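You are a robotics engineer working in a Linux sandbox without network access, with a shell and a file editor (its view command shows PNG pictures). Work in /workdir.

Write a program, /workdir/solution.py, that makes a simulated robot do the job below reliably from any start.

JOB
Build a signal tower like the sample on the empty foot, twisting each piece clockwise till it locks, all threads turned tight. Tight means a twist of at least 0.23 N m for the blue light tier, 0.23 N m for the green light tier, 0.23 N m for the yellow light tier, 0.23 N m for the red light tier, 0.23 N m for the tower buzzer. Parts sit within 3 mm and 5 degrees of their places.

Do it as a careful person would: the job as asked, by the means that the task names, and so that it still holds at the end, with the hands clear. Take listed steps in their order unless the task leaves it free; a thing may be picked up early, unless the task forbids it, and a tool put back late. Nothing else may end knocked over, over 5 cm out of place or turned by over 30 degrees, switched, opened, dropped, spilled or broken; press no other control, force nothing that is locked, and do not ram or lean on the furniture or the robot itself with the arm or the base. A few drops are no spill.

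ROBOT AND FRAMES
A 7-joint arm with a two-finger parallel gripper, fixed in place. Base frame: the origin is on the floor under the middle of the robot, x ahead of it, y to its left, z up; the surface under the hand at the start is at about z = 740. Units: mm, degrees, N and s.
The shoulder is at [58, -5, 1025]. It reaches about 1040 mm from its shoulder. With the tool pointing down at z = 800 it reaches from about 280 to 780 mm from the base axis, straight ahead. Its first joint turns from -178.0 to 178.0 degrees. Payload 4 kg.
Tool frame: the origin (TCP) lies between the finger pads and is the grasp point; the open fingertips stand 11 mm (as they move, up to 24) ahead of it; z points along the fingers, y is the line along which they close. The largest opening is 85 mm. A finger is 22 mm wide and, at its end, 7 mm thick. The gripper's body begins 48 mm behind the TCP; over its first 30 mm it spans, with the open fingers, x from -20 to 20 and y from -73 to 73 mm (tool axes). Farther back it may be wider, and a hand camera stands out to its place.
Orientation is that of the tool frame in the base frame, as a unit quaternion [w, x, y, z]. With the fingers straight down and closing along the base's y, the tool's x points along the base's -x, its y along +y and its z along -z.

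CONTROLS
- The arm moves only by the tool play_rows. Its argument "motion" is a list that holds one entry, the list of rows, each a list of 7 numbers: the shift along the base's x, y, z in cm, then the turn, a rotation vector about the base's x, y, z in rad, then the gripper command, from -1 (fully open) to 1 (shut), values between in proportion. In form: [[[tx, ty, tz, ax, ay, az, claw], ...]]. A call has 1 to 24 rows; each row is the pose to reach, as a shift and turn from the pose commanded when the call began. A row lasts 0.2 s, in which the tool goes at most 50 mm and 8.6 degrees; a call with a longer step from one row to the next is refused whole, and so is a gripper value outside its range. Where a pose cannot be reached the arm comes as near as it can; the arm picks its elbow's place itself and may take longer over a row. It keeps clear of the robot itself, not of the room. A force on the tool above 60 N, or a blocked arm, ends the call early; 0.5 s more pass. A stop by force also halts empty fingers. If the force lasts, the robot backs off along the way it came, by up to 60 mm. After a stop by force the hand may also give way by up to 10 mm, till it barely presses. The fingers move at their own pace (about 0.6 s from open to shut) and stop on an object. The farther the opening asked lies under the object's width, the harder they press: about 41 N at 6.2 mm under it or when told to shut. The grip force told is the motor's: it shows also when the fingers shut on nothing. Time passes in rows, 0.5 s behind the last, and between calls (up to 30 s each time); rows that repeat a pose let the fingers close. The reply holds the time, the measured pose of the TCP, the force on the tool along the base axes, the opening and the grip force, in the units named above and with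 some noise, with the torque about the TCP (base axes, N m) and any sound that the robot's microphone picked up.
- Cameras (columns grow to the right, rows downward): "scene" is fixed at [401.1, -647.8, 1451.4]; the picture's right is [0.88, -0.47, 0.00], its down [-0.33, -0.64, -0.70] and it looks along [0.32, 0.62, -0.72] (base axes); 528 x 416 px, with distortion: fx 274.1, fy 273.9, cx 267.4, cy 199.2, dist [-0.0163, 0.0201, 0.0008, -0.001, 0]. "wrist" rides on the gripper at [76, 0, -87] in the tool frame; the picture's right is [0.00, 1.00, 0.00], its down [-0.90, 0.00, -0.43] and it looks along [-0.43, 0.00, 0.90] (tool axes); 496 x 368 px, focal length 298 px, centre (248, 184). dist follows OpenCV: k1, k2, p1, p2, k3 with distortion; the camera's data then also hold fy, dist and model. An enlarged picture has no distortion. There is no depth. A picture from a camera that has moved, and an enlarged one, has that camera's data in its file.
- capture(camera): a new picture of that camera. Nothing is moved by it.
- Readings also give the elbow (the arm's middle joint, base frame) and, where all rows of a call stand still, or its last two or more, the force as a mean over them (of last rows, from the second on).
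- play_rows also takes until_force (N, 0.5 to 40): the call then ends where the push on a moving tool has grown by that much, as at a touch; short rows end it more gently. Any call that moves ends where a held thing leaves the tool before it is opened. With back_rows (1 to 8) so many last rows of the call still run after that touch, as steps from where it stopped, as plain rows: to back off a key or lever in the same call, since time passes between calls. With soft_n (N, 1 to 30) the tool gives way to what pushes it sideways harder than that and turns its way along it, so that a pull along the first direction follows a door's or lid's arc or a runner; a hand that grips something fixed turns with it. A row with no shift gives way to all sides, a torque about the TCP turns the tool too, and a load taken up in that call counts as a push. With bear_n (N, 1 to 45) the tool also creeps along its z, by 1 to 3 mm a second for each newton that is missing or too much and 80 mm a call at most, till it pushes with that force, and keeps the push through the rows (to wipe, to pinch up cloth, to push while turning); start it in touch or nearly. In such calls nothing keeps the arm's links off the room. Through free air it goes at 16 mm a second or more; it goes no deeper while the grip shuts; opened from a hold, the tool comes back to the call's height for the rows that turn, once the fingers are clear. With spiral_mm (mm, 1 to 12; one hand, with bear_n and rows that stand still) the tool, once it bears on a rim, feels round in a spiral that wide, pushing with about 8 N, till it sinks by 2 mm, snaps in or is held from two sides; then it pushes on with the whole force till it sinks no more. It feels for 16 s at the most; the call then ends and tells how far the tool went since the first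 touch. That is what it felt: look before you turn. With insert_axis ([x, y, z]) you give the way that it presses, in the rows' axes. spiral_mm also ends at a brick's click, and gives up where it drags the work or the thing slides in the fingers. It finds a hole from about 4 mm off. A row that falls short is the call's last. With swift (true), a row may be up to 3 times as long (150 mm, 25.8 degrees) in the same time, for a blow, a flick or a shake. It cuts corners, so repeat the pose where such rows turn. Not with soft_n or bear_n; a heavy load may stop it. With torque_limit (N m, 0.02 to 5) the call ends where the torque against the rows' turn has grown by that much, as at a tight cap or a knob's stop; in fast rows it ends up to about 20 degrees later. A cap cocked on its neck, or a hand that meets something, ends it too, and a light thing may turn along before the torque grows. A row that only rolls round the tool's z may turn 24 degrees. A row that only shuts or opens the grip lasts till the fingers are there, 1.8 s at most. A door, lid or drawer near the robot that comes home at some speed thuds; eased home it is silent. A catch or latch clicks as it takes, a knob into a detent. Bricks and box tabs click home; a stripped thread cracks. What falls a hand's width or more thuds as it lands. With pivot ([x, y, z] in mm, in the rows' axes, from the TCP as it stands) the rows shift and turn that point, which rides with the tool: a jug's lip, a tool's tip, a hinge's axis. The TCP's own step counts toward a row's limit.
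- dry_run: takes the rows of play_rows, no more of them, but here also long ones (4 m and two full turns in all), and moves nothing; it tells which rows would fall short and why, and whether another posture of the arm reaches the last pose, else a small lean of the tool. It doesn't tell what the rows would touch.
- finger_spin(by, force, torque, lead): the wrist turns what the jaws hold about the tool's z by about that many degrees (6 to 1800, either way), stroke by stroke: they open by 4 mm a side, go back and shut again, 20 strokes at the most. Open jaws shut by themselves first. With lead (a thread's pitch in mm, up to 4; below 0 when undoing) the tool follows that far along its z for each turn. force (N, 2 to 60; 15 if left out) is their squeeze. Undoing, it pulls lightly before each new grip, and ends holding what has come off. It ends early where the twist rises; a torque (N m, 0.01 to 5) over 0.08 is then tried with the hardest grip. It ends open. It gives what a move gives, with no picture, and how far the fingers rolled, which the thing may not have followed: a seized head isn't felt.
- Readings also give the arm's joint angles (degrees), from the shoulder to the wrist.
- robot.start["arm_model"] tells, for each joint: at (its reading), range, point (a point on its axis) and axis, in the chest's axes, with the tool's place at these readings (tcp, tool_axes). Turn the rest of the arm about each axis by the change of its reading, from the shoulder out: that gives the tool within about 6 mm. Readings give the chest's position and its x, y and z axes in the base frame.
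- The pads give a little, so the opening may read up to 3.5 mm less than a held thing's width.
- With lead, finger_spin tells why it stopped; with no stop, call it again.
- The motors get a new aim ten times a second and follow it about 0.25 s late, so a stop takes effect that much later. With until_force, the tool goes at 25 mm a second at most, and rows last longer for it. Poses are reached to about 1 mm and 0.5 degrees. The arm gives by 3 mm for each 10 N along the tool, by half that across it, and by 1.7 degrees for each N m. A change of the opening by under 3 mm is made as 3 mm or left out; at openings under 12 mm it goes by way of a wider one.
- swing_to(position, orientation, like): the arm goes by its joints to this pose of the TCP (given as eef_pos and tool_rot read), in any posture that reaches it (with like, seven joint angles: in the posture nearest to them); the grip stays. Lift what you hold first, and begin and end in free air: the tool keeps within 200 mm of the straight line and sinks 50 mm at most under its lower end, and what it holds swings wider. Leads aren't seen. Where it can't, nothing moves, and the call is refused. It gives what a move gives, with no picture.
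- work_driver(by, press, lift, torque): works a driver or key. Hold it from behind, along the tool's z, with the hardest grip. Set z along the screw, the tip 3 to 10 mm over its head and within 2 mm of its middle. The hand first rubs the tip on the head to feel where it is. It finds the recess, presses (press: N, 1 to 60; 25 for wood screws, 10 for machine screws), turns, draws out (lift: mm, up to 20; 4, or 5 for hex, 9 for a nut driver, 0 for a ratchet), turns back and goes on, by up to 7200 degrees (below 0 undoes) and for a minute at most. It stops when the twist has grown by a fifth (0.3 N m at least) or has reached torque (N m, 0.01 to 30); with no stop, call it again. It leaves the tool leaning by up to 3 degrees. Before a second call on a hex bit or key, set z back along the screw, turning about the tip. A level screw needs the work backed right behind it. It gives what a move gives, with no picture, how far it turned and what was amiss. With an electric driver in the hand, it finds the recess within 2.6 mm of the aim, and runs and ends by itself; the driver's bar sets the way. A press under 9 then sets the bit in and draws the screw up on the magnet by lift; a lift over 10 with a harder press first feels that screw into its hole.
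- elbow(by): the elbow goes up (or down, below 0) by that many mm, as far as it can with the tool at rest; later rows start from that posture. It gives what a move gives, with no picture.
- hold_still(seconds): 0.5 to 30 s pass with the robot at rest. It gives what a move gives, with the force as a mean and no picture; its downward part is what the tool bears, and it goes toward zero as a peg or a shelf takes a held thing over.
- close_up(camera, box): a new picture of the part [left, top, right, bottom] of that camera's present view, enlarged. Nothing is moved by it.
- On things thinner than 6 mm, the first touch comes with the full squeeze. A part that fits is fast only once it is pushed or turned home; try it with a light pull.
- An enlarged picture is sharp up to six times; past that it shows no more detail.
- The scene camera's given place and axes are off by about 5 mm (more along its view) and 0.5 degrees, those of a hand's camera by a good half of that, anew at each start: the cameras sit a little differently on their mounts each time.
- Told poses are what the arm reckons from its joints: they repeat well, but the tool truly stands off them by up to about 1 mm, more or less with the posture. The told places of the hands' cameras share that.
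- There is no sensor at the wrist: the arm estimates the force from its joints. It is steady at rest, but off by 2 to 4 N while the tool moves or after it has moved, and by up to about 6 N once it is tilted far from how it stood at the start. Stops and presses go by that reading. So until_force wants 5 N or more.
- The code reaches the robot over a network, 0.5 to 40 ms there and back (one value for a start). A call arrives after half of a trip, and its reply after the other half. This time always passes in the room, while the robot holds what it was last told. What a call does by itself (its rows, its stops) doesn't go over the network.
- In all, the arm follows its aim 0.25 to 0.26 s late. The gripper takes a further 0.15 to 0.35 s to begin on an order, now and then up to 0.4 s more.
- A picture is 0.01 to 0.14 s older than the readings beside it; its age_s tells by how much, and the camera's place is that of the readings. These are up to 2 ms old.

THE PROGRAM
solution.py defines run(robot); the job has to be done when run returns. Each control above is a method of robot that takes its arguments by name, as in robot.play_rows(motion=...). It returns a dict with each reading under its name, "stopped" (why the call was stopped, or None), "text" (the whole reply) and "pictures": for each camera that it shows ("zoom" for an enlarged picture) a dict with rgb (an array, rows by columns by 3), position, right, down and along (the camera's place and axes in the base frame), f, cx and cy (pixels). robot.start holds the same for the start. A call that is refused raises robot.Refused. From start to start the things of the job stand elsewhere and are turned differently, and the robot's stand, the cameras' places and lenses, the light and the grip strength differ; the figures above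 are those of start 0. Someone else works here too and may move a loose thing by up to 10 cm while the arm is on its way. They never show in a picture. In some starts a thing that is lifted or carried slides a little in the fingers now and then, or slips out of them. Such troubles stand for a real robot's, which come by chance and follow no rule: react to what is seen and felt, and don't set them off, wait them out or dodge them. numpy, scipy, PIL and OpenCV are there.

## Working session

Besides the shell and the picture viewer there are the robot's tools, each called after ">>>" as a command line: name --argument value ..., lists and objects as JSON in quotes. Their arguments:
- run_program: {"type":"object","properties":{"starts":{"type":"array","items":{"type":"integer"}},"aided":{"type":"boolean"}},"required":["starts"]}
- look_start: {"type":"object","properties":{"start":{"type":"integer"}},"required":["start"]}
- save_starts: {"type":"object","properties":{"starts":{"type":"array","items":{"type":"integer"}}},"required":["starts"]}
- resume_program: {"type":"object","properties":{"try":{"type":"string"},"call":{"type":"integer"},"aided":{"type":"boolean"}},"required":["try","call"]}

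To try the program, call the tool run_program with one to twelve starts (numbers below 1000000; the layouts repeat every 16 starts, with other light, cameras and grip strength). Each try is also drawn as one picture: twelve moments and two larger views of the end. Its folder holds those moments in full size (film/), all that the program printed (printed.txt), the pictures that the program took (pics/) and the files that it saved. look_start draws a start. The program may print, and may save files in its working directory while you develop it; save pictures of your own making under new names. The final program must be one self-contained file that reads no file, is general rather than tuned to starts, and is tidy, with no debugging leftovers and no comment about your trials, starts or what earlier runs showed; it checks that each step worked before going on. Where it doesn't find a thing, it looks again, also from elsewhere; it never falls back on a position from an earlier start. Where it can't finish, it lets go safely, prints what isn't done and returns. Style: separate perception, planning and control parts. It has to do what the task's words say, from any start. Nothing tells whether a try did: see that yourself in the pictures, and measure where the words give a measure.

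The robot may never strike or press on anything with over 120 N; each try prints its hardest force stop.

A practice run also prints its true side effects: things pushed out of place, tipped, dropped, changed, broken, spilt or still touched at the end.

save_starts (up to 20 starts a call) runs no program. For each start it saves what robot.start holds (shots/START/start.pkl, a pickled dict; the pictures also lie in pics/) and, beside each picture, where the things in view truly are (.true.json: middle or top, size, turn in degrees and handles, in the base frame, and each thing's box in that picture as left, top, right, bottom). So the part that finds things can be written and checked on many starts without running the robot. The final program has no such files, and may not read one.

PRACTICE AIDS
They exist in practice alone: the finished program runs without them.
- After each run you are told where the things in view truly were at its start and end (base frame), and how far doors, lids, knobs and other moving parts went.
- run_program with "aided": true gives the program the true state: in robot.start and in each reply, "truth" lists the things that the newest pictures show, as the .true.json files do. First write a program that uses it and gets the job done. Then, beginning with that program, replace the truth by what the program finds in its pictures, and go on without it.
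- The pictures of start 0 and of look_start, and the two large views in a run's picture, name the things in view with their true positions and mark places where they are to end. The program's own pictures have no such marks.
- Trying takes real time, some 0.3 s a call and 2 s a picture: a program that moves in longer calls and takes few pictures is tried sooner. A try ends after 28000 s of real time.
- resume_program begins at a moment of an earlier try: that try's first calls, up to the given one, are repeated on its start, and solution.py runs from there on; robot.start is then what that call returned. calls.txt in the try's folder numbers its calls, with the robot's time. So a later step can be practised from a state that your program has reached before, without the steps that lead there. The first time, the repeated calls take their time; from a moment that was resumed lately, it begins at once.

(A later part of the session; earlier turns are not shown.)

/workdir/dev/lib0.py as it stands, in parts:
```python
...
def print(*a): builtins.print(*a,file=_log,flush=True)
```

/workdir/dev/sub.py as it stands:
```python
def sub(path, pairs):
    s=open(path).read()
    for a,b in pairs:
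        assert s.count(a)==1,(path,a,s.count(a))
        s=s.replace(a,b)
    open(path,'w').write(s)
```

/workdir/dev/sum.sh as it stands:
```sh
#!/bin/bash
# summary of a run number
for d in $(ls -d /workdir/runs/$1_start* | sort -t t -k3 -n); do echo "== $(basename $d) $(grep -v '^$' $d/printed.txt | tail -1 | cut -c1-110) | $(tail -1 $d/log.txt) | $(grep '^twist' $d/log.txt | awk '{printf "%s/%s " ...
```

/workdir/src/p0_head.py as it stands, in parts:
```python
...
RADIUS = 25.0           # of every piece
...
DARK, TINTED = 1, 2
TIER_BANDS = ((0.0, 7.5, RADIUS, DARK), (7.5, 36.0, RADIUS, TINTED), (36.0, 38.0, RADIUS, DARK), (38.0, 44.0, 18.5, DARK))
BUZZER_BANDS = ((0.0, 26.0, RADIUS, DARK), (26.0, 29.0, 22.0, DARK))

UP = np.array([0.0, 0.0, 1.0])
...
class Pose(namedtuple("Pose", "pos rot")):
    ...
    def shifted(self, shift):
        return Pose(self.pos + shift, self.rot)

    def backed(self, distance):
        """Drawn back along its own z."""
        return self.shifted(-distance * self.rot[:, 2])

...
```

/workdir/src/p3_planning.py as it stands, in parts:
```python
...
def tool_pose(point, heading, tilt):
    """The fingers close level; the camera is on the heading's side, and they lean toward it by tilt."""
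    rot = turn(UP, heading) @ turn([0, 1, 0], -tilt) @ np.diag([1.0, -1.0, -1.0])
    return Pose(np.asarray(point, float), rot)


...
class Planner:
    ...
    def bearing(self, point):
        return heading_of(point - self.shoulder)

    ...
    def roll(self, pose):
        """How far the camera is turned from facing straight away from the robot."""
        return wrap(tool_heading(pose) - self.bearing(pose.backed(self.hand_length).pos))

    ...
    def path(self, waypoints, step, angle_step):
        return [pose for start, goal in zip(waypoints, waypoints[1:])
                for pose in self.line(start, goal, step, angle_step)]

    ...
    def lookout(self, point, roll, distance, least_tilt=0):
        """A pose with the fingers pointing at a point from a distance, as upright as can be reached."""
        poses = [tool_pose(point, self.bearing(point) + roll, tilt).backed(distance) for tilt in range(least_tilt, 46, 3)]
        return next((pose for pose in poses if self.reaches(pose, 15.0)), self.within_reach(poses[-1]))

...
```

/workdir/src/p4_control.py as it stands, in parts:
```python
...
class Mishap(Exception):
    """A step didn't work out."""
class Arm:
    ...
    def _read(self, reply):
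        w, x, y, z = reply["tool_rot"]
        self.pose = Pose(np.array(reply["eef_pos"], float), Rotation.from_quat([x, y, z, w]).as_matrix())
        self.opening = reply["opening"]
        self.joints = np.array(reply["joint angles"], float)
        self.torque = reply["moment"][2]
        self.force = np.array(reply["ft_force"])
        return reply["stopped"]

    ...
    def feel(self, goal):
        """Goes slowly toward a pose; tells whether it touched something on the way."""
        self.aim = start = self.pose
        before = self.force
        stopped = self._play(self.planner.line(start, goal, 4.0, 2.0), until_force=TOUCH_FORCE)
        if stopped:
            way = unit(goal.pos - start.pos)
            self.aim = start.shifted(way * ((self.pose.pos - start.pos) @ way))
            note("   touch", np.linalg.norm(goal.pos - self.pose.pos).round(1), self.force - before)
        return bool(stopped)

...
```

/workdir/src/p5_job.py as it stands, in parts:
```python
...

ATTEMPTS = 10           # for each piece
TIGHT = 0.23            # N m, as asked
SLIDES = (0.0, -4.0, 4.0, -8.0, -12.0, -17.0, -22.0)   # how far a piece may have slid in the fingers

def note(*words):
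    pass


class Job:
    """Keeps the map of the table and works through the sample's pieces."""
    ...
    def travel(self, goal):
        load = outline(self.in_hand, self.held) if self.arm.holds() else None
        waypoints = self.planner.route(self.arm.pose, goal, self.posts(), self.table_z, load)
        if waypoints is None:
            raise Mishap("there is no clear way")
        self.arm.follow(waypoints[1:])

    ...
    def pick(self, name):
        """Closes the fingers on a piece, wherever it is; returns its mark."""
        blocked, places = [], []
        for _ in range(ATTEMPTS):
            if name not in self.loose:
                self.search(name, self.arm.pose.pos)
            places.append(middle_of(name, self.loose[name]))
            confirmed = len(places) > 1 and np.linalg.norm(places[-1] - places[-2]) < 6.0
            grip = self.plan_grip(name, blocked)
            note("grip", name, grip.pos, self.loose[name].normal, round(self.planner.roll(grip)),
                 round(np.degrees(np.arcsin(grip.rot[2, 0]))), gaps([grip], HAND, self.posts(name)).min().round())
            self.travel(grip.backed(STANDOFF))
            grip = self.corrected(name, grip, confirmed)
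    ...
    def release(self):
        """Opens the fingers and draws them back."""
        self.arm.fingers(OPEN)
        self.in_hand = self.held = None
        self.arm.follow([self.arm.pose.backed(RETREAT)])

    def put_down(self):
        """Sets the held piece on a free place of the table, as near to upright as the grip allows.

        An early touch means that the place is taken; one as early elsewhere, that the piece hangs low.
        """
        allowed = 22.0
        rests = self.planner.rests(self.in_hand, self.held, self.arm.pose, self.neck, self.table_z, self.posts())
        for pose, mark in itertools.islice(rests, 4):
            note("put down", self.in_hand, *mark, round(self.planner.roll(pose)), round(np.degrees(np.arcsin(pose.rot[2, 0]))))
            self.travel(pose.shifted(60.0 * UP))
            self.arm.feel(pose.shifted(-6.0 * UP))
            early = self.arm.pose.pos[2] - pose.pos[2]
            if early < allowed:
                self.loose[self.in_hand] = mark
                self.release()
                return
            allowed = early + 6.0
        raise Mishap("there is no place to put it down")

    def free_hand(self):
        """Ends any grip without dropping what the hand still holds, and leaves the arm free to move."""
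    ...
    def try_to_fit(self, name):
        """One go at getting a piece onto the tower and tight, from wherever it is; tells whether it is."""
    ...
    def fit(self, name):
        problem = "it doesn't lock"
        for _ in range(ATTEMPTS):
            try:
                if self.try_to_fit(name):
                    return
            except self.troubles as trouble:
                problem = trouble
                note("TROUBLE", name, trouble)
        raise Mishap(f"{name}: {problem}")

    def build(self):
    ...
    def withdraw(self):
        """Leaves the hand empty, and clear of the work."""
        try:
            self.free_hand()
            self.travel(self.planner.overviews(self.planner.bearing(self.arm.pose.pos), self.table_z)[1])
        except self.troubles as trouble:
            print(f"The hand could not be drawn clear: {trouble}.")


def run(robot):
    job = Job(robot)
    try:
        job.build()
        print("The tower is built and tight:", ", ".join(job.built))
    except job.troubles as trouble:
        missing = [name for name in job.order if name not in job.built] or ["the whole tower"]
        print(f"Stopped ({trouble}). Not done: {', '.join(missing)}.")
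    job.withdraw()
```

```bash
cd /workdir && sed -n '/DROP yellow/,$p' runs/025_start45/log.txt | grep -v "^lump" | cut -c1-220 | head -150
```

```text
DROP yellow
      truth 160 yel (846, -70, 830, -70, 24)
      truth 161 yel (909, -137, 767, 160, 160)
TROUBLE yellow dropped for practice
grip yellow [ 914.6 -134.7  769.6] [0.9 0.5 0. ] 50 42 -34.0
replan [ 909.7 -132.2  740.6] [-0. -0. -1.]
grip yellow [ 909.7 -132.2  769.6] [-0. -0. -1.] -58 48 -4.0
      truth 190 yel (910, -135, 771, 163, 164)
put down yellow [ 564.8 -192.9  765.6] [0.4 0.9 0. ] -68 -42
      truth 191 yel (580, -187, 826, 140, 104)
      truth 192 yel (565, -190, 823, 142, 100)
      truth 193 yel (566, -192, 765, 155, 91)
grip yellow [ 557.3 -210.3  769.6] [0.4 0.9 0. ] 74 -30 12.0
not there Mark(centre=array([ 576.3, -173.8,  765.6]), normal=array([0.4, 0.9, 0. ]))
grip yellow [ 567.1 -191.   769.6] [0.4 0.9 0. ] 72 -30 3.0
      truth 207 yel (568, -193, 765, 157, 90)
put down yellow [ 556.1 -213.1  784.6] [0. 0. 1.] 117 60
      truth 208 yel (557, -212, 823, -145, 0)
      truth 209 yel (556, -212, 762, -144, 0)
   touch 5.7 [ 1.3 -0.2  2.1]
grip yellow [ 556.1 -213.1  769.6] [0. 0. 1.] 0 0 23.0
held yellow [ 555.6 -213.2  783.7] [ 0.4 -0.6] local [ -0.1   0.6 -14.6]
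   !! 220 play_rows [572.6, -196.8, 829.0] 0.0 stopped in row 7: the held thing left the tool; the commanded pose is now the measured one ['stopped in row 7: the held thing left the tool; the commanded pose is now the me
      truth 220 yel (567, -254, 766, 168, 91)
TROUBLE yellow stopped in row 7: the held thing left the tool; the commanded pose is now the measured one
      truth 221 yel (568, -251, 765, 170, 90)
grip yellow [ 566.4 -253.5  769.6] [-0.2 -1.   0. ] -60 -30 34.0
put down yellow [ 602.  -232.8  784.6] [0. 0. 1.] 115 60
      truth 233 yel (600, -246, 803, -106, 97)
      truth 234 yel (611, -211, 815, 15, 58)
      truth 235 yel (611, -211, 773, 15, 58)
   touch 23.9 [ 0.7 -1.2  1.5]
      truth 236 yel (613, -199, 765, -22, 90)
grip yellow [ 602.  -232.8  769.6] [0. 0. 1.] 0 0 42.0
not there None
grip yellow [ 614.5 -197.3  769.6] [0.4 0.9 0. ] -94 0 31.0
put down yellow [ 581.6 -241.   765.6] [-0.9 -0.4  0. ] 45 0
      truth 250 yel (602, -233, 826, 113, 90)
      truth 252 yel (603, -233, 765, 113, 90)
   touch 5.9 [-1.8  0.2  0.7]
      truth 253 yel (598, -222, 765, 109, 91)
      truth 254 yel (598, -219, 765, 113, 90)
grip yellow [ 599.3 -233.9  769.6] [-0.9 -0.4  0. ] -122 -30 37.0
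replan [ 576.6 -228.7  765.6] [-0.9 -0.4  0. ]
grip yellow [ 594.1 -221.3  769.6] [-0.9 -0.4  0. ] -121 -30 33.0
put down yellow [ 602.  -232.8  784.6] [0. 0. 1.] 115 60
   !! 264 play_rows [593.2, -222.1, 828.5] 35.7 stopped in row 5: the held thing left the tool; the commanded pose is now the measured one ['stopped in row 5: the held thing left the tool; the commanded pose is now the m
      truth 264 yel (565, -216, 762, -15, 180)
TROUBLE yellow stopped in row 5: the held thing left the tool; the commanded pose is now the measured one
grip yellow [ 564.4 -215.7  769.6] [-0. -0. -1.] -36 -30 31.0
put down yellow [ 564.7 -192.8  765.6] [0.4 0.9 0. ] 117 60
      truth 278 yel (565, -215, 824, 87, 123)
      truth 279 yel (557, -210, 826, 156, 91)
      truth 280 yel (557, -210, 765, 156, 91)
   touch 4.4 [-0.1 -2.2  1.3]
      truth 281 yel (559, -211, 765, 157, 90)
grip yellow [ 557.3 -210.3  769.6] [0.4 0.9 0. ] 74 -30 12.0
put down yellow [ 556.1 -213.1  784.6] [0. 0. 1.] 117 60
   !! 289 play_rows [560.1, -209.5, 827.8] 31.8 stopped in row 7: the held thing left the tool; the commanded pose is now the measured one ['stopped in row 7: the held thing left the tool; the commanded pose is now the m
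      truth 289 yel (512, -292, 765, 149, 90)
TROUBLE yellow stopped in row 7: the held thing left the tool; the commanded pose is now the measured one
grip yellow [ 513.5 -289.5  769.6] [0.5 0.9 0. ] 76 -30 44.0
put down yellow [ 521.6 -280.   784.6] [0. 0. 1.] 117 60
      truth 302 yel (522, -279, 823, 177, 0)
      truth 303 yel (522, -280, 762, 177, 0)
   touch 5.5 [0.4 0.2 0.2]
grip force 43.4 calls 306
```

```bash
cd /workdir && dev/sum.sh 025 200 | grep -E "^==|!!|TROUBLE" | grep -v "dropped for practice" | cut -c1-220; ls runs/025_start45 runs/025_start45/pics | head -60
```

```text
== 025_start33 The tower is built and tight: blue, green, yellow, red, buzzer | grip force 31.4 calls 334 | 91.0/0.66 91.75/0.74 91.0/1.06 92.5/0.6 91.75/0.51 
== 025_start36 The tower is built and tight: blue, green, yellow, red, buzzer | grip force 31.0 calls 335 | 91.0/0.66 91.75/0.65 91.75/0.73 91.75/0.94 91.0/0.64 
== 025_start41 The tower is built and tight: blue, green, yellow, red, buzzer | grip force 24.7 calls 371 | 91.75/0.64 91.0/0.57 91.75/0.81 92.5/0.74 91.75/0.86 
== 025_start42 The tower is built and tight: blue, green, yellow, red, buzzer | grip force 26.6 calls 350 | 90.25/0.65 91.75/0.65 91.0/0.7 94.75/0.68 92.5/0.71 
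== 025_start43 The tower is built and tight: blue, green, yellow, red, buzzer | grip force 23.6 calls 442 | 91.75/0.69 107.5/0.71 91.75/0.79 91.75/0.63 93.25/0.56 
   !! 93 play_rows [496.9, -152.3, 828.3] 12.8 stopped in row 7: the held thing left the tool; the commanded pose is now the measured one ['stopped in row 7: the held thing left the tool; the commande
TROUBLE blue stopped in row 7: the held thing left the tool; the commanded pose is now the measured one
   !! 107 play_rows [472.3, -167.3, 828.6] 2.9 stopped in row 6: the held thing left the tool; the commanded pose is now the measured one ['stopped in row 6: the held thing left the tool; the commande
TROUBLE blue stopped in row 6: the held thing left the tool; the commanded pose is now the measured one
   !! 183 play_rows [754.9, 120.3, 829.6] 0.0 stopped in row 5: the held thing left the tool; the commanded pose is now the measured one ['stopped in row 5: the held thing left the tool; the commanded
TROUBLE green stopped in row 5: the held thing left the tool; the commanded pose is now the measured one
== 025_start44 The tower is built and tight: blue, green, yellow, red, buzzer | grip force 34.4 calls 322 | 91.0/0.58 91.0/0.99 91.75/0.69 91.75/0.79 91.75/0.92 
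   !! 222 play_rows [785.6, 5.8, 831.9] 0.0 stopped in row 4: the held thing left the tool; the commanded pose is now the measured one ['stopped in row 4: the held thing left the tool; the commanded p
TROUBLE red stopped in row 4: the held thing left the tool; the commanded pose is now the measured one
== 025_start45 Stopped (yellow: stopped in row 7: the held thing left the tool; the commanded pose is now the measured one).  | grip force 43.4 calls 306 | 91.75/0.95 91.75/0.44 2.25/0.83 
   !! 220 play_rows [572.6, -196.8, 829.0] 0.0 stopped in row 7: the held thing left the tool; the commanded pose is now the measured one ['stopped in row 7: the held thing left the tool; the commande
TROUBLE yellow stopped in row 7: the held thing left the tool; the commanded pose is now the measured one
   !! 264 play_rows [593.2, -222.1, 828.5] 35.7 stopped in row 5: the held thing left the tool; the commanded pose is now the measured one ['stopped in row 5: the held thing left the tool; the command
TROUBLE yellow stopped in row 5: the held thing left the tool; the commanded pose is now the measured one
   !! 289 play_rows [560.1, -209.5, 827.8] 31.8 stopped in row 7: the held thing left the tool; the commanded pose is now the measured one ['stopped in row 7: the held thing left the tool; the command
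TROUBLE yellow stopped in row 7: the held thing left the tool; the commanded pose is now the measured one
== 025_start46 The tower is built and tight: blue, green, yellow, red, buzzer | grip force 31.4 calls 380 | 91.75/1.02 91.75/0.92 91.75/0.81 91.75/0.73 92.5/0.65 
== 025_start47 The tower is built and tight: blue, green, yellow, red, buzzer | grip force 31.3 calls 390 | 91.75/0.97 91.75/0.61 91.75/0.73 91.75/0.9 91.75/0.81 
   !! 246 play_rows [758.5, -1.3, 853.4] 21.6 stopped in row 13: the held thing left the tool; the commanded pose is now the measured one ['stopped in row 13: the held thing left the tool; the command
TROUBLE red stopped in row 13: the held thing left the tool; the commanded pose is now the measured one
== 025_start48 The tower is built and tight: blue, green, yellow, red, buzzer | grip force 27.4 calls 374 | 91.75/0.64 91.75/0.65 91.75/0.94 91.0/0.57 93.25/0.69 
   !! 220 play_rows [714.3, 66.0, 837.1] 23.5 stopped in row 5: the held thing left the tool; the commanded pose is now the measured one ['stopped in row 5: the held thing left the tool; the commanded
TROUBLE red stopped in row 5: the held thing left the tool; the commanded pose is now the measured one
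   !! 324 play_rows [617.9, 162.3, 828.5] 38.1 stopped in row 7: the held thing left the tool; the commanded pose is now the measured one ['stopped in row 7: the held thing left the tool; the commande
TROUBLE buzzer stopped in row 7: the held thing left the tool; the commanded pose is now the measured one
== 025_start49 The tower is built and tight: blue, green, yellow, red, buzzer | grip force 42.2 calls 395 | 91.75/1.09 91.75/0.94 91.75/0.78 92.5/1.06 91.75/1.0 
   !! 176 play_rows [320.2, -424.1, 828.5] 33.6 stopped in row 6: the held thing left the tool; the commanded pose is now the measured one ['stopped in row 6: the held thing left the tool; the command
TROUBLE yellow stopped in row 6: the held thing left the tool; the commanded pose is now the measured one
== 025_start50 The tower is built and tight: blue, green, yellow, red, buzzer | grip force 38.4 calls 360 | 92.5/1.01 91.0/0.95 91.75/1.25 92.5/0.67 91.75/0.73 
runs/025_start45:
calls.txt
film
film.png
joints.txt
log.txt
pics
printed.txt
solution.py

runs/025_start45/pics:
000_scene.json
000_scene.png
000_wrist.json
000_wrist.png
002_zoom.json
002_zoom.png
006_wrist.json
006_wrist.png
007_zoom.json
007_zoom.png
008_zoom.json
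008_zoom.png
009_zoom.json
009_zoom.png
010_zoom.json
010_zoom.png
011_zoom.json
011_zoom.png
012_zoom.json
012_zoom.png
013_zoom.json
013_zoom.png
015_wrist.json
015_wrist.png
016_zoom.json
016_zoom.png
019_zoom.json
019_zoom.png
021_zoom.json
021_zoom.png
024_zoom.json
024_zoom.png
026_zoom.json
026_zoom.png
029_zoom.json
029_zoom.png
031_zoom.json
031_zoom.png
034_zoom.json
034_zoom.png
036_zoom.json
036_zoom.png
040_zoom.json
040_zoom.png
049_wrist.json
049_wrist.png
050_zoom.json
050_zoom.png
053_zoom.json
```

```bash
cd /workdir && cp -r src dev/src_025 && cat dev/sub.py && python3 - <<'EOF'
import sys; sys.path.insert(0,'dev')
from sub import sub
sub('src/p5_job.py', [
('''ATTEMPTS = 10           # for each piece
''','''ROUNDS = 24             # for each piece; standing a fallen one up takes several
PATIENCE = 8            # tries in a row that may end the same way
'''),
('''        blocked, places = [], []
        for _ in range(ATTEMPTS):
''','''        blocked, places = [], []
        for _ in range(PATIENCE):
'''),
('''        problem = "it doesn't lock"
        for _ in range(ATTEMPTS):
            try:
                if self.try_to_fit(name):
                    return
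            except self.troubles as trouble:
                problem = trouble
                note("TROUBLE", name, trouble)
        raise Mishap(f"{name}: {problem}")
''','''        """Goes on until a piece is built in, or until there is no headway."""
        problems = []
        while len(problems) < ROUNDS and (not problems or problems[-PATIENCE:].count(problems[-1]) < PATIENCE):
            try:
                if self.try_to_fit(name):
                    return
                problems.append("it isn't locked")
            except self.troubles as trouble:
                problems.append(str(trouble))
                note("TROUBLE", name, trouble)
        raise Mishap(f"{name}: {problems[-1]}")
'''),
('''        """Leaves the hand empty, and clear of the work."""
        try:
            self.free_hand()
            self.travel(''','''        """Leaves the hand empty and clear of the work; a piece that finds no place is set down right below."""
        with contextlib.suppress(*self.troubles):
            self.free_hand()
        try:
            if self.in_hand:
                self.arm.feel(self.arm.pose.shifted(UP * (self.table_z + RADIUS - self.arm.pose.pos[2])))
                self.release()
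            self.travel('''),
('''        print(f"Stopped ({trouble}). Not done: {', '.join(missing)}.")
    job.withdraw()
''','''        print(f"Stopped ({trouble}). Not done: {', '.join(missing)}.")
    finally:
        job.withdraw()
'''),
('''            note("put down", self.in_hand, *mark, round(self.planner.roll(pose)), round(np.degrees(np.arcsin(pose.rot[2, 0]))))
''','''            note("put down", self.in_hand, *mark, round(self.planner.roll(pose)),
                 round(np.degrees(np.arcsin(pose.rot[2, 0]))))
'''),
('''def note(*words):
    pass


''',''),
])
sub('src/p4_control.py', [
('''        self.force = np.array(reply["ft_force"])
''',''),
('''        before = self.force
''',''),
('''.round(1), self.force - before)''','''.round(1))'''),
])
sub('src/p0_head.py', [
('''TIER_BANDS = ((0.0, 7.5, RADIUS, DARK), (7.5, 36.0, RADIUS, TINTED), (36.0, 38.0, RADIUS, DARK), (38.0, 44.0, 18.5, DARK))
''','''TIER_BANDS = ((0.0, 7.5, RADIUS, DARK), (7.5, 36.0, RADIUS, TINTED), (36.0, 38.0, RADIUS, DARK),
              (38.0, 44.0, 18.5, DARK))
'''),
])
sub('src/p3_planning.py', [
('''        poses = [tool_pose(point, self.bearing(point) + roll, tilt).backed(distance) for tilt in range(least_tilt, 46, 3)]
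''','''        heading = self.bearing(point) + roll
        poses = [tool_pose(point, heading, tilt).backed(distance) for tilt in range(least_tilt, 46, 3)]
'''),
])
EOF
cat > dev/strip.py <<'EOF'
"""Removes the note(...) statements from solution.py."""
import ast
src = open('/workdir/solution.py').read()
drop = set()
for n in ast.walk(ast.parse(src)):
    if isinstance(n, ast.Expr) and isinstance(n.value, ast.Call) and getattr(n.value.func, 'id', None) == 'note':
        drop |= set(range(n.lineno, n.end_lineno + 1))
out = ''.join(l for i, l in enumerate(src.splitlines(True), 1) if i not in drop)
ast.parse(out)
assert 'note(' not in out
open('/workdir/solution.py', 'w').write(out.rstrip('\n') + '\n')
EOF
cat > mk.sh <<'EOF'
#!/bin/bash
cd /workdir; cat src/p[0-9]*.py > solution.py
if [ -n "$1" ]; then cat src/dev_tail.py >> solution.py; else python3 dev/strip.py; fi
if [ -n "$1" ] && [ "$1" != dev ]; then cat src/dev_$1.py >> solution.py; fi
python3 -c "import ast;ast.parse(open('solution.py').read())"
EOF
./mk.sh && awk 'length>120{print FILENAME": "FNR": "length}' solution.py; wc -l solution.py; python3 -m pyflakes solution.py 2>&1 | head; python3 -m pycodestyle --max-line-length=120 solution.py 2>&1 | head
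python3 - <<'EOF'
import ast,re
src=open('/workdir/solution.py').read()
t=ast.parse(src)
names=set()
for n in ast.walk(t):
    if isinstance(n,(ast.FunctionDef,ast.ClassDef)): names.add(n.name)
for n in t.body:
    if isinstance(n,ast.Assign):
        for x in ast.walk(n.targets[0]):
            if isinstance(x,ast.Name): names.add(x.id)
    if isinstance(n,(ast.Import,ast.ImportFrom)):
        for a in n.names: names.add(a.asname or a.name)
for nm in sorted(names):
    if len(re.findall(r'\b'+nm+r'\b',src))<2: print('unused',nm)
EOF
```

```text
def sub(path, pairs):
    s=open(path).read()
    for a,b in pairs:
        assert s.count(a)==1,(path,a,s.count(a))
        s=s.replace(a,b)
    open(path,'w').write(s)
1306 solution.py
python3.13: No module named pyflakes
python3.13: No module named pycodestyle
unused run
```

```bash
cd /workdir && ./mk.sh dev
```

```text
(no output)
```

>>> run_program --starts '[51,52,53,54,55,56,57,58,59,60,61,62]' --aided true

```text
start 51: the program ran to its end; ended at 362 s after 279 calls; force stops 0; side effects: none; picture: runs/026_start51/film.png
truly, at the start (base frame, mm): blue light tier middle [690.0, -56.0, 762.0], turned 83.0 degrees; green light tier middle [511.0, -31.0, 762.0], turned 146.0 degrees; yellow light tier middle [584.0, 210.0, 762.0], turned -165.0 degrees; red light tier middle [773.0, -88.0, 762.0], turned 73.0 degrees; tower buzzer middle [776.0, 78.0, 754.0], turned 50.0 degrees
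truly, at the end (base frame, mm): blue light tier middle [648.0, 70.0, 806.0], turned -162.0 degrees; green light tier middle [648.0, 70.0, 844.0], turned 121.0 degrees; yellow light tier middle [648.0, 70.0, 883.0], turned -170.0 degrees; red light tier middle [648.0, 70.0, 921.0], turned 26.0 degrees; tower buzzer middle [648.0, 70.0, 951.0], turned 16.0 degrees; white light tier middle [628.0, -180.0, 762.0], turned -90.0 degrees
The tower is built and tight: blue, green, yellow, red, buzzer

start 52: the program ran to its end; ended at 301 s after 244 calls; force stops 0; side effects: none; picture: runs/026_start52/film.png
truly, at the start (base frame, mm): blue light tier middle [785.0, 34.0, 762.0], turned 157.0 degrees; green light tier middle [694.0, -182.0, 762.0], turned -52.0 degrees; yellow light tier middle [611.0, -128.0, 762.0], turned -81.0 degrees; red light tier middle [877.0, 160.0, 762.0], turned 47.0 degrees; tower buzzer middle [654.0, 285.0, 754.0], turned 40.0 degrees; white light tier middle [628.0, -280.0, 762.0], turned -90.0 degrees
truly, at the end (base frame, mm): blue light tier middle [648.0, -30.0, 806.0], turned 115.0 degrees; green light tier middle [648.0, -30.0, 844.0], turned -74.0 degrees; yellow light tier middle [648.0, -30.0, 883.0], turned 177.0 degrees; red light tier middle [648.0, -30.0, 921.0], turned -2.0 degrees; tower buzzer middle [648.0, -30.0, 951.0], turned -26.0 degrees; white light tier middle [628.0, -280.0, 762.0], turned -90.0 degrees
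The tower is built and tight: blue, green, yellow, red, buzzer

start 53: the program ran to its end; ended at 265 s after 219 calls; force stops 0; side effects: none; picture: runs/026_start53/film.png
truly, at the start (base frame, mm): blue light tier middle [684.0, -74.0, 762.0], turned -153.0 degrees; green light tier middle [772.0, 100.0, 762.0], turned 2.0 degrees; yellow light tier middle [487.0, 11.0, 762.0], turned -96.0 degrees; red light tier middle [597.0, 208.0, 762.0], turned -41.0 degrees; tower buzzer middle [570.0, 331.0, 754.0], turned 15.0 degrees
truly, at the end (base frame, mm): blue light tier middle [648.0, 70.0, 806.0], turned -158.0 degrees; green light tier middle [648.0, 70.0, 844.0], turned -34.0 degrees; yellow light tier middle [648.0, 70.0, 883.0], turned -127.0 degrees; red light tier middle [648.0, 70.0, 921.0], turned -45.0 degrees; tower buzzer middle [648.0, 70.0, 951.0], turned -45.0 degrees; white light tier middle [628.0, -180.0, 762.0], turned -90.0 degrees
The tower is built and tight: blue, green, yellow, red, buzzer

start 54: the program ran to its end; ended at 274 s after 224 calls; force stops 0; side effects: none; picture: runs/026_start54/film.png
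truly, at the start (base frame, mm): blue light tier middle [839.0, -224.0, 762.0], turned -69.0 degrees; green light tier middle [684.0, 146.0, 762.0], turned -15.0 degrees; yellow light tier middle [719.0, -143.0, 762.0], turned 124.0 degrees; red light tier middle [607.0, 183.0, 762.0], turned 11.0 degrees; tower buzzer middle [489.0, 244.0, 754.0], turned -25.0 degrees; white light tier middle [678.0, -230.0, 762.0], turned -90.0 degrees
truly, at the end (base frame, mm): blue light tier middle [698.0, 20.0, 806.0], turned -134.0 degrees; green light tier middle [698.0, 20.0, 844.0], turned 13.0 degrees; yellow light tier middle [698.0, 20.0, 883.0], turned 71.0 degrees; red light tier middle [698.0, 20.0, 921.0], turned -41.0 degrees; tower buzzer middle [698.0, 20.0, 951.0], turned -88.0 degrees
The tower is built and tight: blue, green, yellow, red, buzzer

start 55: the program ran to its end; ended at 306 s after 258 calls; force stops 0; side effects: none; picture: runs/026_start55/film.png
truly, at the start (base frame, mm): blue light tier middle [77.0, -479.0, 762.0], turned -64.0 degrees; green light tier middle [322.0, -682.0, 762.0], turned 34.0 degrees; yellow light tier middle [8.0, -583.0, 762.0], turned -1.0 degrees; red light tier middle [128.0, -753.0, 762.0], turned 149.0 degrees; tower buzzer middle [442.0, -592.0, 754.0], turned 96.0 degrees
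truly, at the end (base frame, mm): blue light tier middle [120.0, -598.0, 806.0], turned -94.0 degrees; green light tier middle [120.0, -598.0, 844.0], turned -17.0 degrees; yellow light tier middle [120.0, -598.0, 883.0], turned 55.0 degrees; red light tier middle [120.0, -598.0, 921.0], turned 139.0 degrees; tower buzzer middle [120.0, -598.0, 951.0], turned 34.0 degrees; white light tier middle [-130.0, -578.0, 762.0], turned 180.0 degrees
The tower is built and tight: blue, green, yellow, red, buzzer

start 56: the program ran to its end; ended at 288 s after 244 calls; force stops 0; side effects: none; picture: runs/026_start56/film.png
truly, at the start (base frame, mm): blue light tier middle [664.0, -137.0, 762.0], turned -91.0 degrees; green light tier middle [631.0, 228.0, 762.0], turned 40.0 degrees; yellow light tier middle [576.0, -130.0, 762.0], turned 17.0 degrees; red light tier middle [736.0, -188.0, 762.0], turned -178.0 degrees; tower buzzer middle [788.0, 180.0, 754.0], turned -19.0 degrees; white light tier middle [628.0, -280.0, 762.0], turned -90.0 degrees
truly, at the end (base frame, mm): blue light tier middle [648.0, -30.0, 806.0], turned 109.0 degrees; green light tier middle [648.0, -30.0, 844.0], turned -24.0 degrees; yellow light tier middle [648.0, -30.0, 883.0], turned 84.0 degrees; red light tier middle [648.0, -30.0, 921.0], turned 158.0 degrees; tower buzzer middle [648.0, -30.0, 951.0], turned -71.0 degrees; white light tier middle [628.0, -280.0, 762.0], turned -90.0 degrees
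The tower is built and tight: blue, green, yellow, red, buzzer

start 57: the program ran to its end; ended at 260 s after 227 calls; force stops 0; side effects: none; picture: runs/026_start57/film.png
truly, at the start (base frame, mm): blue light tier middle [765.0, 23.0, 762.0], turned 109.0 degrees; green light tier middle [475.0, 302.0, 762.0], turned 95.0 degrees; yellow light tier middle [742.0, 242.0, 762.0], turned -22.0 degrees; red light tier middle [562.0, 300.0, 762.0], turned 103.0 degrees; tower buzzer middle [608.0, 404.0, 754.0], turned 9.0 degrees
truly, at the end (base frame, mm): blue light tier middle [648.0, 170.0, 806.0], turned 88.0 degrees; green light tier middle [648.0, 170.0, 844.0], turned 40.0 degrees; yellow light tier middle [648.0, 170.0, 883.0], turned -60.0 degrees; red light tier middle [648.0, 170.0, 921.0], turned 54.0 degrees; tower buzzer middle [648.0, 170.0, 951.0], turned -46.0 degrees; white light tier middle [628.0, -80.0, 762.0], turned -90.0 degrees
The tower is built and tight: blue, green, yellow, red, buzzer

start 58: the program ran to its end; ended at 286 s after 248 calls; force stops 0; side effects: none; picture: runs/026_start58/film.png
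truly, at the start (base frame, mm): blue light tier middle [640.0, -107.0, 762.0], turned -71.0 degrees; green light tier middle [567.0, 177.0, 762.0], turned 167.0 degrees; yellow light tier middle [535.0, 4.0, 762.0], turned -43.0 degrees; red light tier middle [742.0, -86.0, 762.0], turned 113.0 degrees; tower buzzer middle [690.0, 137.0, 754.0], turned 40.0 degrees; white light tier middle [628.0, -230.0, 762.0], turned -90.0 degrees
truly, at the end (base frame, mm): blue light tier middle [648.0, 20.0, 806.0], turned 176.0 degrees; green light tier middle [648.0, 20.0, 844.0], turned 110.0 degrees; yellow light tier middle [648.0, 20.0, 883.0], turned -77.0 degrees; red light tier middle [648.0, 20.0, 921.0], turned 135.0 degrees; tower buzzer middle [648.0, 20.0, 951.0], turned -50.0 degrees; white light tier middle [628.0, -230.0, 762.0], turned -90.0 degrees
The tower is built and tight: blue, green, yellow, red, buzzer

start 59: the program ran to its end; ended at 286 s after 251 calls; force stops 0; side effects: none; picture: runs/026_start59/film.png
truly, at the start (base frame, mm): blue light tier middle [847.0, -90.0, 762.0], turned -114.0 degrees; green light tier middle [754.0, 121.0, 762.0], turned 107.0 degrees; yellow light tier middle [572.0, 39.0, 762.0], turned 19.0 degrees; red light tier middle [614.0, -274.0, 762.0], turned 25.0 degrees; tower buzzer middle [730.0, -49.0, 754.0], turned -175.0 degrees
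truly, at the end (base frame, mm): blue light tier middle [648.0, -130.0, 806.0], turned -159.0 degrees; green light tier middle [648.0, -130.0, 844.0], turned 55.0 degrees; yellow light tier middle [648.0, -130.0, 883.0], turned -36.0 degrees; red light tier middle [648.0, -130.0, 921.0], turned 33.0 degrees; tower buzzer middle [648.0, -130.0, 951.0], turned 98.0 degrees
The tower is built and tight: blue, green, yellow, red, buzzer

start 60: the program ran to its end; ended at 273 s after 229 calls; force stops 0; side effects: none; picture: runs/026_start60/film.png
truly, at the start (base frame, mm): blue light tier middle [445.0, -138.0, 762.0], turned 114.0 degrees; green light tier middle [694.0, 137.0, 762.0], turned -118.0 degrees; yellow light tier middle [750.0, -303.0, 762.0], turned -102.0 degrees; red light tier middle [786.0, 5.0, 762.0], turned 83.0 degrees; tower buzzer middle [476.0, 81.0, 754.0], turned -40.0 degrees; white light tier middle [628.0, -280.0, 762.0], turned -90.0 degrees
truly, at the end (base frame, mm): blue light tier middle [648.0, -30.0, 806.0], turned 95.0 degrees; green light tier middle [648.0, -30.0, 844.0], turned -168.0 degrees; yellow light tier middle [648.0, -30.0, 883.0], turned -117.0 degrees; red light tier middle [648.0, -30.0, 921.0], turned 44.0 degrees; tower buzzer middle [648.0, -30.0, 951.0], turned -90.0 degrees; white light tier middle [628.0, -280.0, 762.0], turned -90.0 degrees
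The tower is built and tight: blue, green, yellow, red, buzzer

start 61: the program ran to its end; ended at 515 s after 476 calls; force stops 0; side effects: none; picture: runs/026_start61/film.png
truly, at the start (base frame, mm): blue light tier middle [610.0, -234.0, 762.0], turned -180.0 degrees; green light tier middle [789.0, 57.0, 762.0], turned -79.0 degrees; yellow light tier middle [872.0, -93.0, 762.0], turned -39.0 degrees; red light tier middle [639.0, 61.0, 762.0], turned -174.0 degrees; tower buzzer middle [571.0, -108.0, 754.0], turned 62.0 degrees
truly, at the end (base frame, mm): blue light tier middle [698.0, -80.0, 806.0], turned 161.0 degrees; green light tier middle [698.0, -80.0, 844.0], turned -127.0 degrees; yellow light tier middle [698.0, -80.0, 883.0], turned -55.0 degrees; red light tier middle [698.0, -80.0, 921.0], turned 139.0 degrees; tower buzzer middle [698.0, -80.0, 951.0], turned 32.0 degrees
The tower is built and tight: blue, green, yellow, red, buzzer

start 62: the program ran to its end; ended at 269 s after 229 calls; force stops 0; side effects: none; picture: runs/026_start62/film.png
truly, at the start (base frame, mm): blue light tier middle [111.0, -542.0, 762.0], turned 79.0 degrees; green light tier middle [384.0, -605.0, 762.0], turned 151.0 degrees; yellow light tier middle [1.0, -660.0, 762.0], turned 58.0 degrees; red light tier middle [351.0, -775.0, 762.0], turned -162.0 degrees; tower buzzer middle [507.0, -532.0, 754.0], turned -98.0 degrees
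truly, at the end (base frame, mm): blue light tier middle [170.0, -648.0, 806.0], turned 57.0 degrees; green light tier middle [170.0, -648.0, 844.0], turned 97.0 degrees; yellow light tier middle [170.0, -648.0, 883.0], turned 8.0 degrees; red light tier middle [170.0, -648.0, 921.0], turned 153.0 degrees; tower buzzer middle [170.0, -648.0, 951.0], turned -163.0 degrees; white light tier middle [-80.0, -628.0, 762.0], turned 180.0 degrees
The tower is built and tight: blue, green, yellow, red, buzzer
```

```bash
cd /workdir && dev/sum.sh 026 170
```

```text
== 026_start51 The tower is built and tight: blue, green, yellow, red, buzzer | grip force 35.6 calls 279 | 91.75/0.84 91.75/0.9 91.75/0.81 92.5/0.7 91.0/0.56 
   !! 41 play_rows [666.0, 19.8, 846.5] 0.0 stopped in row 22: the held thing left the tool; the commanded pose is now the measured one ['stopped in row 22: the held thin
      truth 41 blu (779, -38, 762, -43, 180)
TROUBLE blue stopped in row 22: the held thing left the tool; the commanded pose is now the measured one
put down blue [ 528.1 -144.7  740.5] [ 0.  0. -1.] 0 6
      truth 59 blu (528, -145, 822, 2, 180)
      truth 60 blu (527, -145, 762, 3, 180)
put down blue [ 534.5 -123.7  765.5] [0.3 1.  0. ] 119 60
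      truth 69 blu (531, -147, 825, 106, 117)
      truth 70 blu (528, -145, 825, 163, 90)
      truth 71 blu (528, -145, 765, 163, 90)
      truth 72 blu (521, -143, 765, 163, 90)
put down blue [ 528.1 -144.7  784.5] [0. 0. 1.] 119 60
== 026_start52 The tower is built and tight: blue, green, yellow, red, buzzer | grip force 44.1 calls 244 | 91.75/0.75 91.0/0.56 92.5/1.04 92.5/1.13 91.75/0.88 
   !! 111 play_rows [612.5, -127.2, 836.5] 21.1 stopped in row 4: the held thing left the tool; the commanded pose is now the measured one ['stopped in row 4: the held th
TROUBLE yellow stopped in row 4: the held thing left the tool; the commanded pose is now the measured one
   !! 125 play_rows [612.8, -108.0, 826.4] 21.1 stopped in row 4: the held thing left the tool; the commanded pose is now the measured one ['stopped in row 4: the held th
TROUBLE yellow stopped in row 4: the held thing left the tool; the commanded pose is now the measured one
== 026_start53 The tower is built and tight: blue, green, yellow, red, buzzer | grip force 30.5 calls 219 | 91.0/0.63 91.0/0.86 91.75/0.77 91.75/0.53 91.0/0.66 
== 026_start54 The tower is built and tight: blue, green, yellow, red, buzzer | grip force 35.4 calls 224 | 91.0/0.74 91.75/0.84 91.0/1.07 91.75/0.73 92.5/0.99 
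not there None
== 026_start55 The tower is built and tight: blue, green, yellow, red, buzzer | grip force 36.5 calls 258 | 91.75/0.74 91.75/0.77 106.75/0.68 91.75/0.66 91.0/1.07 
   !! 171 play_rows [114.1, -746.6, 830.5] 0.0 stopped in row 6: the held thing left the tool; the commanded pose is now the measured one ['stopped in row 6: the held thi
TROUBLE red stopped in row 6: the held thing left the tool; the commanded pose is now the measured one
== 026_start56 The tower is built and tight: blue, green, yellow, red, buzzer | grip force 44.5 calls 244 | 91.0/1.03 91.75/0.64 106.0/0.8 91.75/0.84 92.5/0.86 
not there None
== 026_start57 The tower is built and tight: blue, green, yellow, red, buzzer | grip force 33.5 calls 227 | 91.0/0.53 91.75/1.19 91.75/0.79 91.75/0.79 92.5/0.97 
== 026_start58 The tower is built and tight: blue, green, yellow, red, buzzer | grip force 27.3 calls 248 | 106.0/0.62 91.0/0.5 91.0/0.78 91.75/0.57 96.25/0.65 
not there None
== 026_start59 The tower is built and tight: blue, green, yellow, red, buzzer | grip force 22.5 calls 251 | 100.0/0.64 91.75/0.69 91.0/0.71 91.0/0.86 93.25/0.64 
not there None
== 026_start60 The tower is built and tight: blue, green, yellow, red, buzzer | grip force 21.5 calls 229 | 91.75/0.56 97.0/0.6 93.25/0.78 91.75/0.65 91.75/0.86 
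== 026_start61 The tower is built and tight: blue, green, yellow, red, buzzer | grip force 20.7 calls 476 | 112.0/0.48 114.25/0.27 9.75/0.76 114.25/0.46 21.75/0.24 6.75/0.72 91.75/0.65 114.25/0.29 9.75/0.6 
placed green False (array([ 0. , -0.2,  0.3]), array([-0.2,  0.3]))
placed yellow False (array([0.3, 0.3, 0.3]), array([-0.3,  0.1]))
placed yellow False (array([ 0.3, -0.1,  0.5]), array([-0.3,  0.2]))
placed buzzer False (array([0. , 0.2, 0.3]), array([-0.1,  0. ]))
== 026_start62 The tower is built and tight: blue, green, yellow, red, buzzer | grip force 33.8 calls 229 | 91.0/1.04 91.75/0.77 91.75/0.68 91.75/0.49 93.25/0.67 
not there None
```

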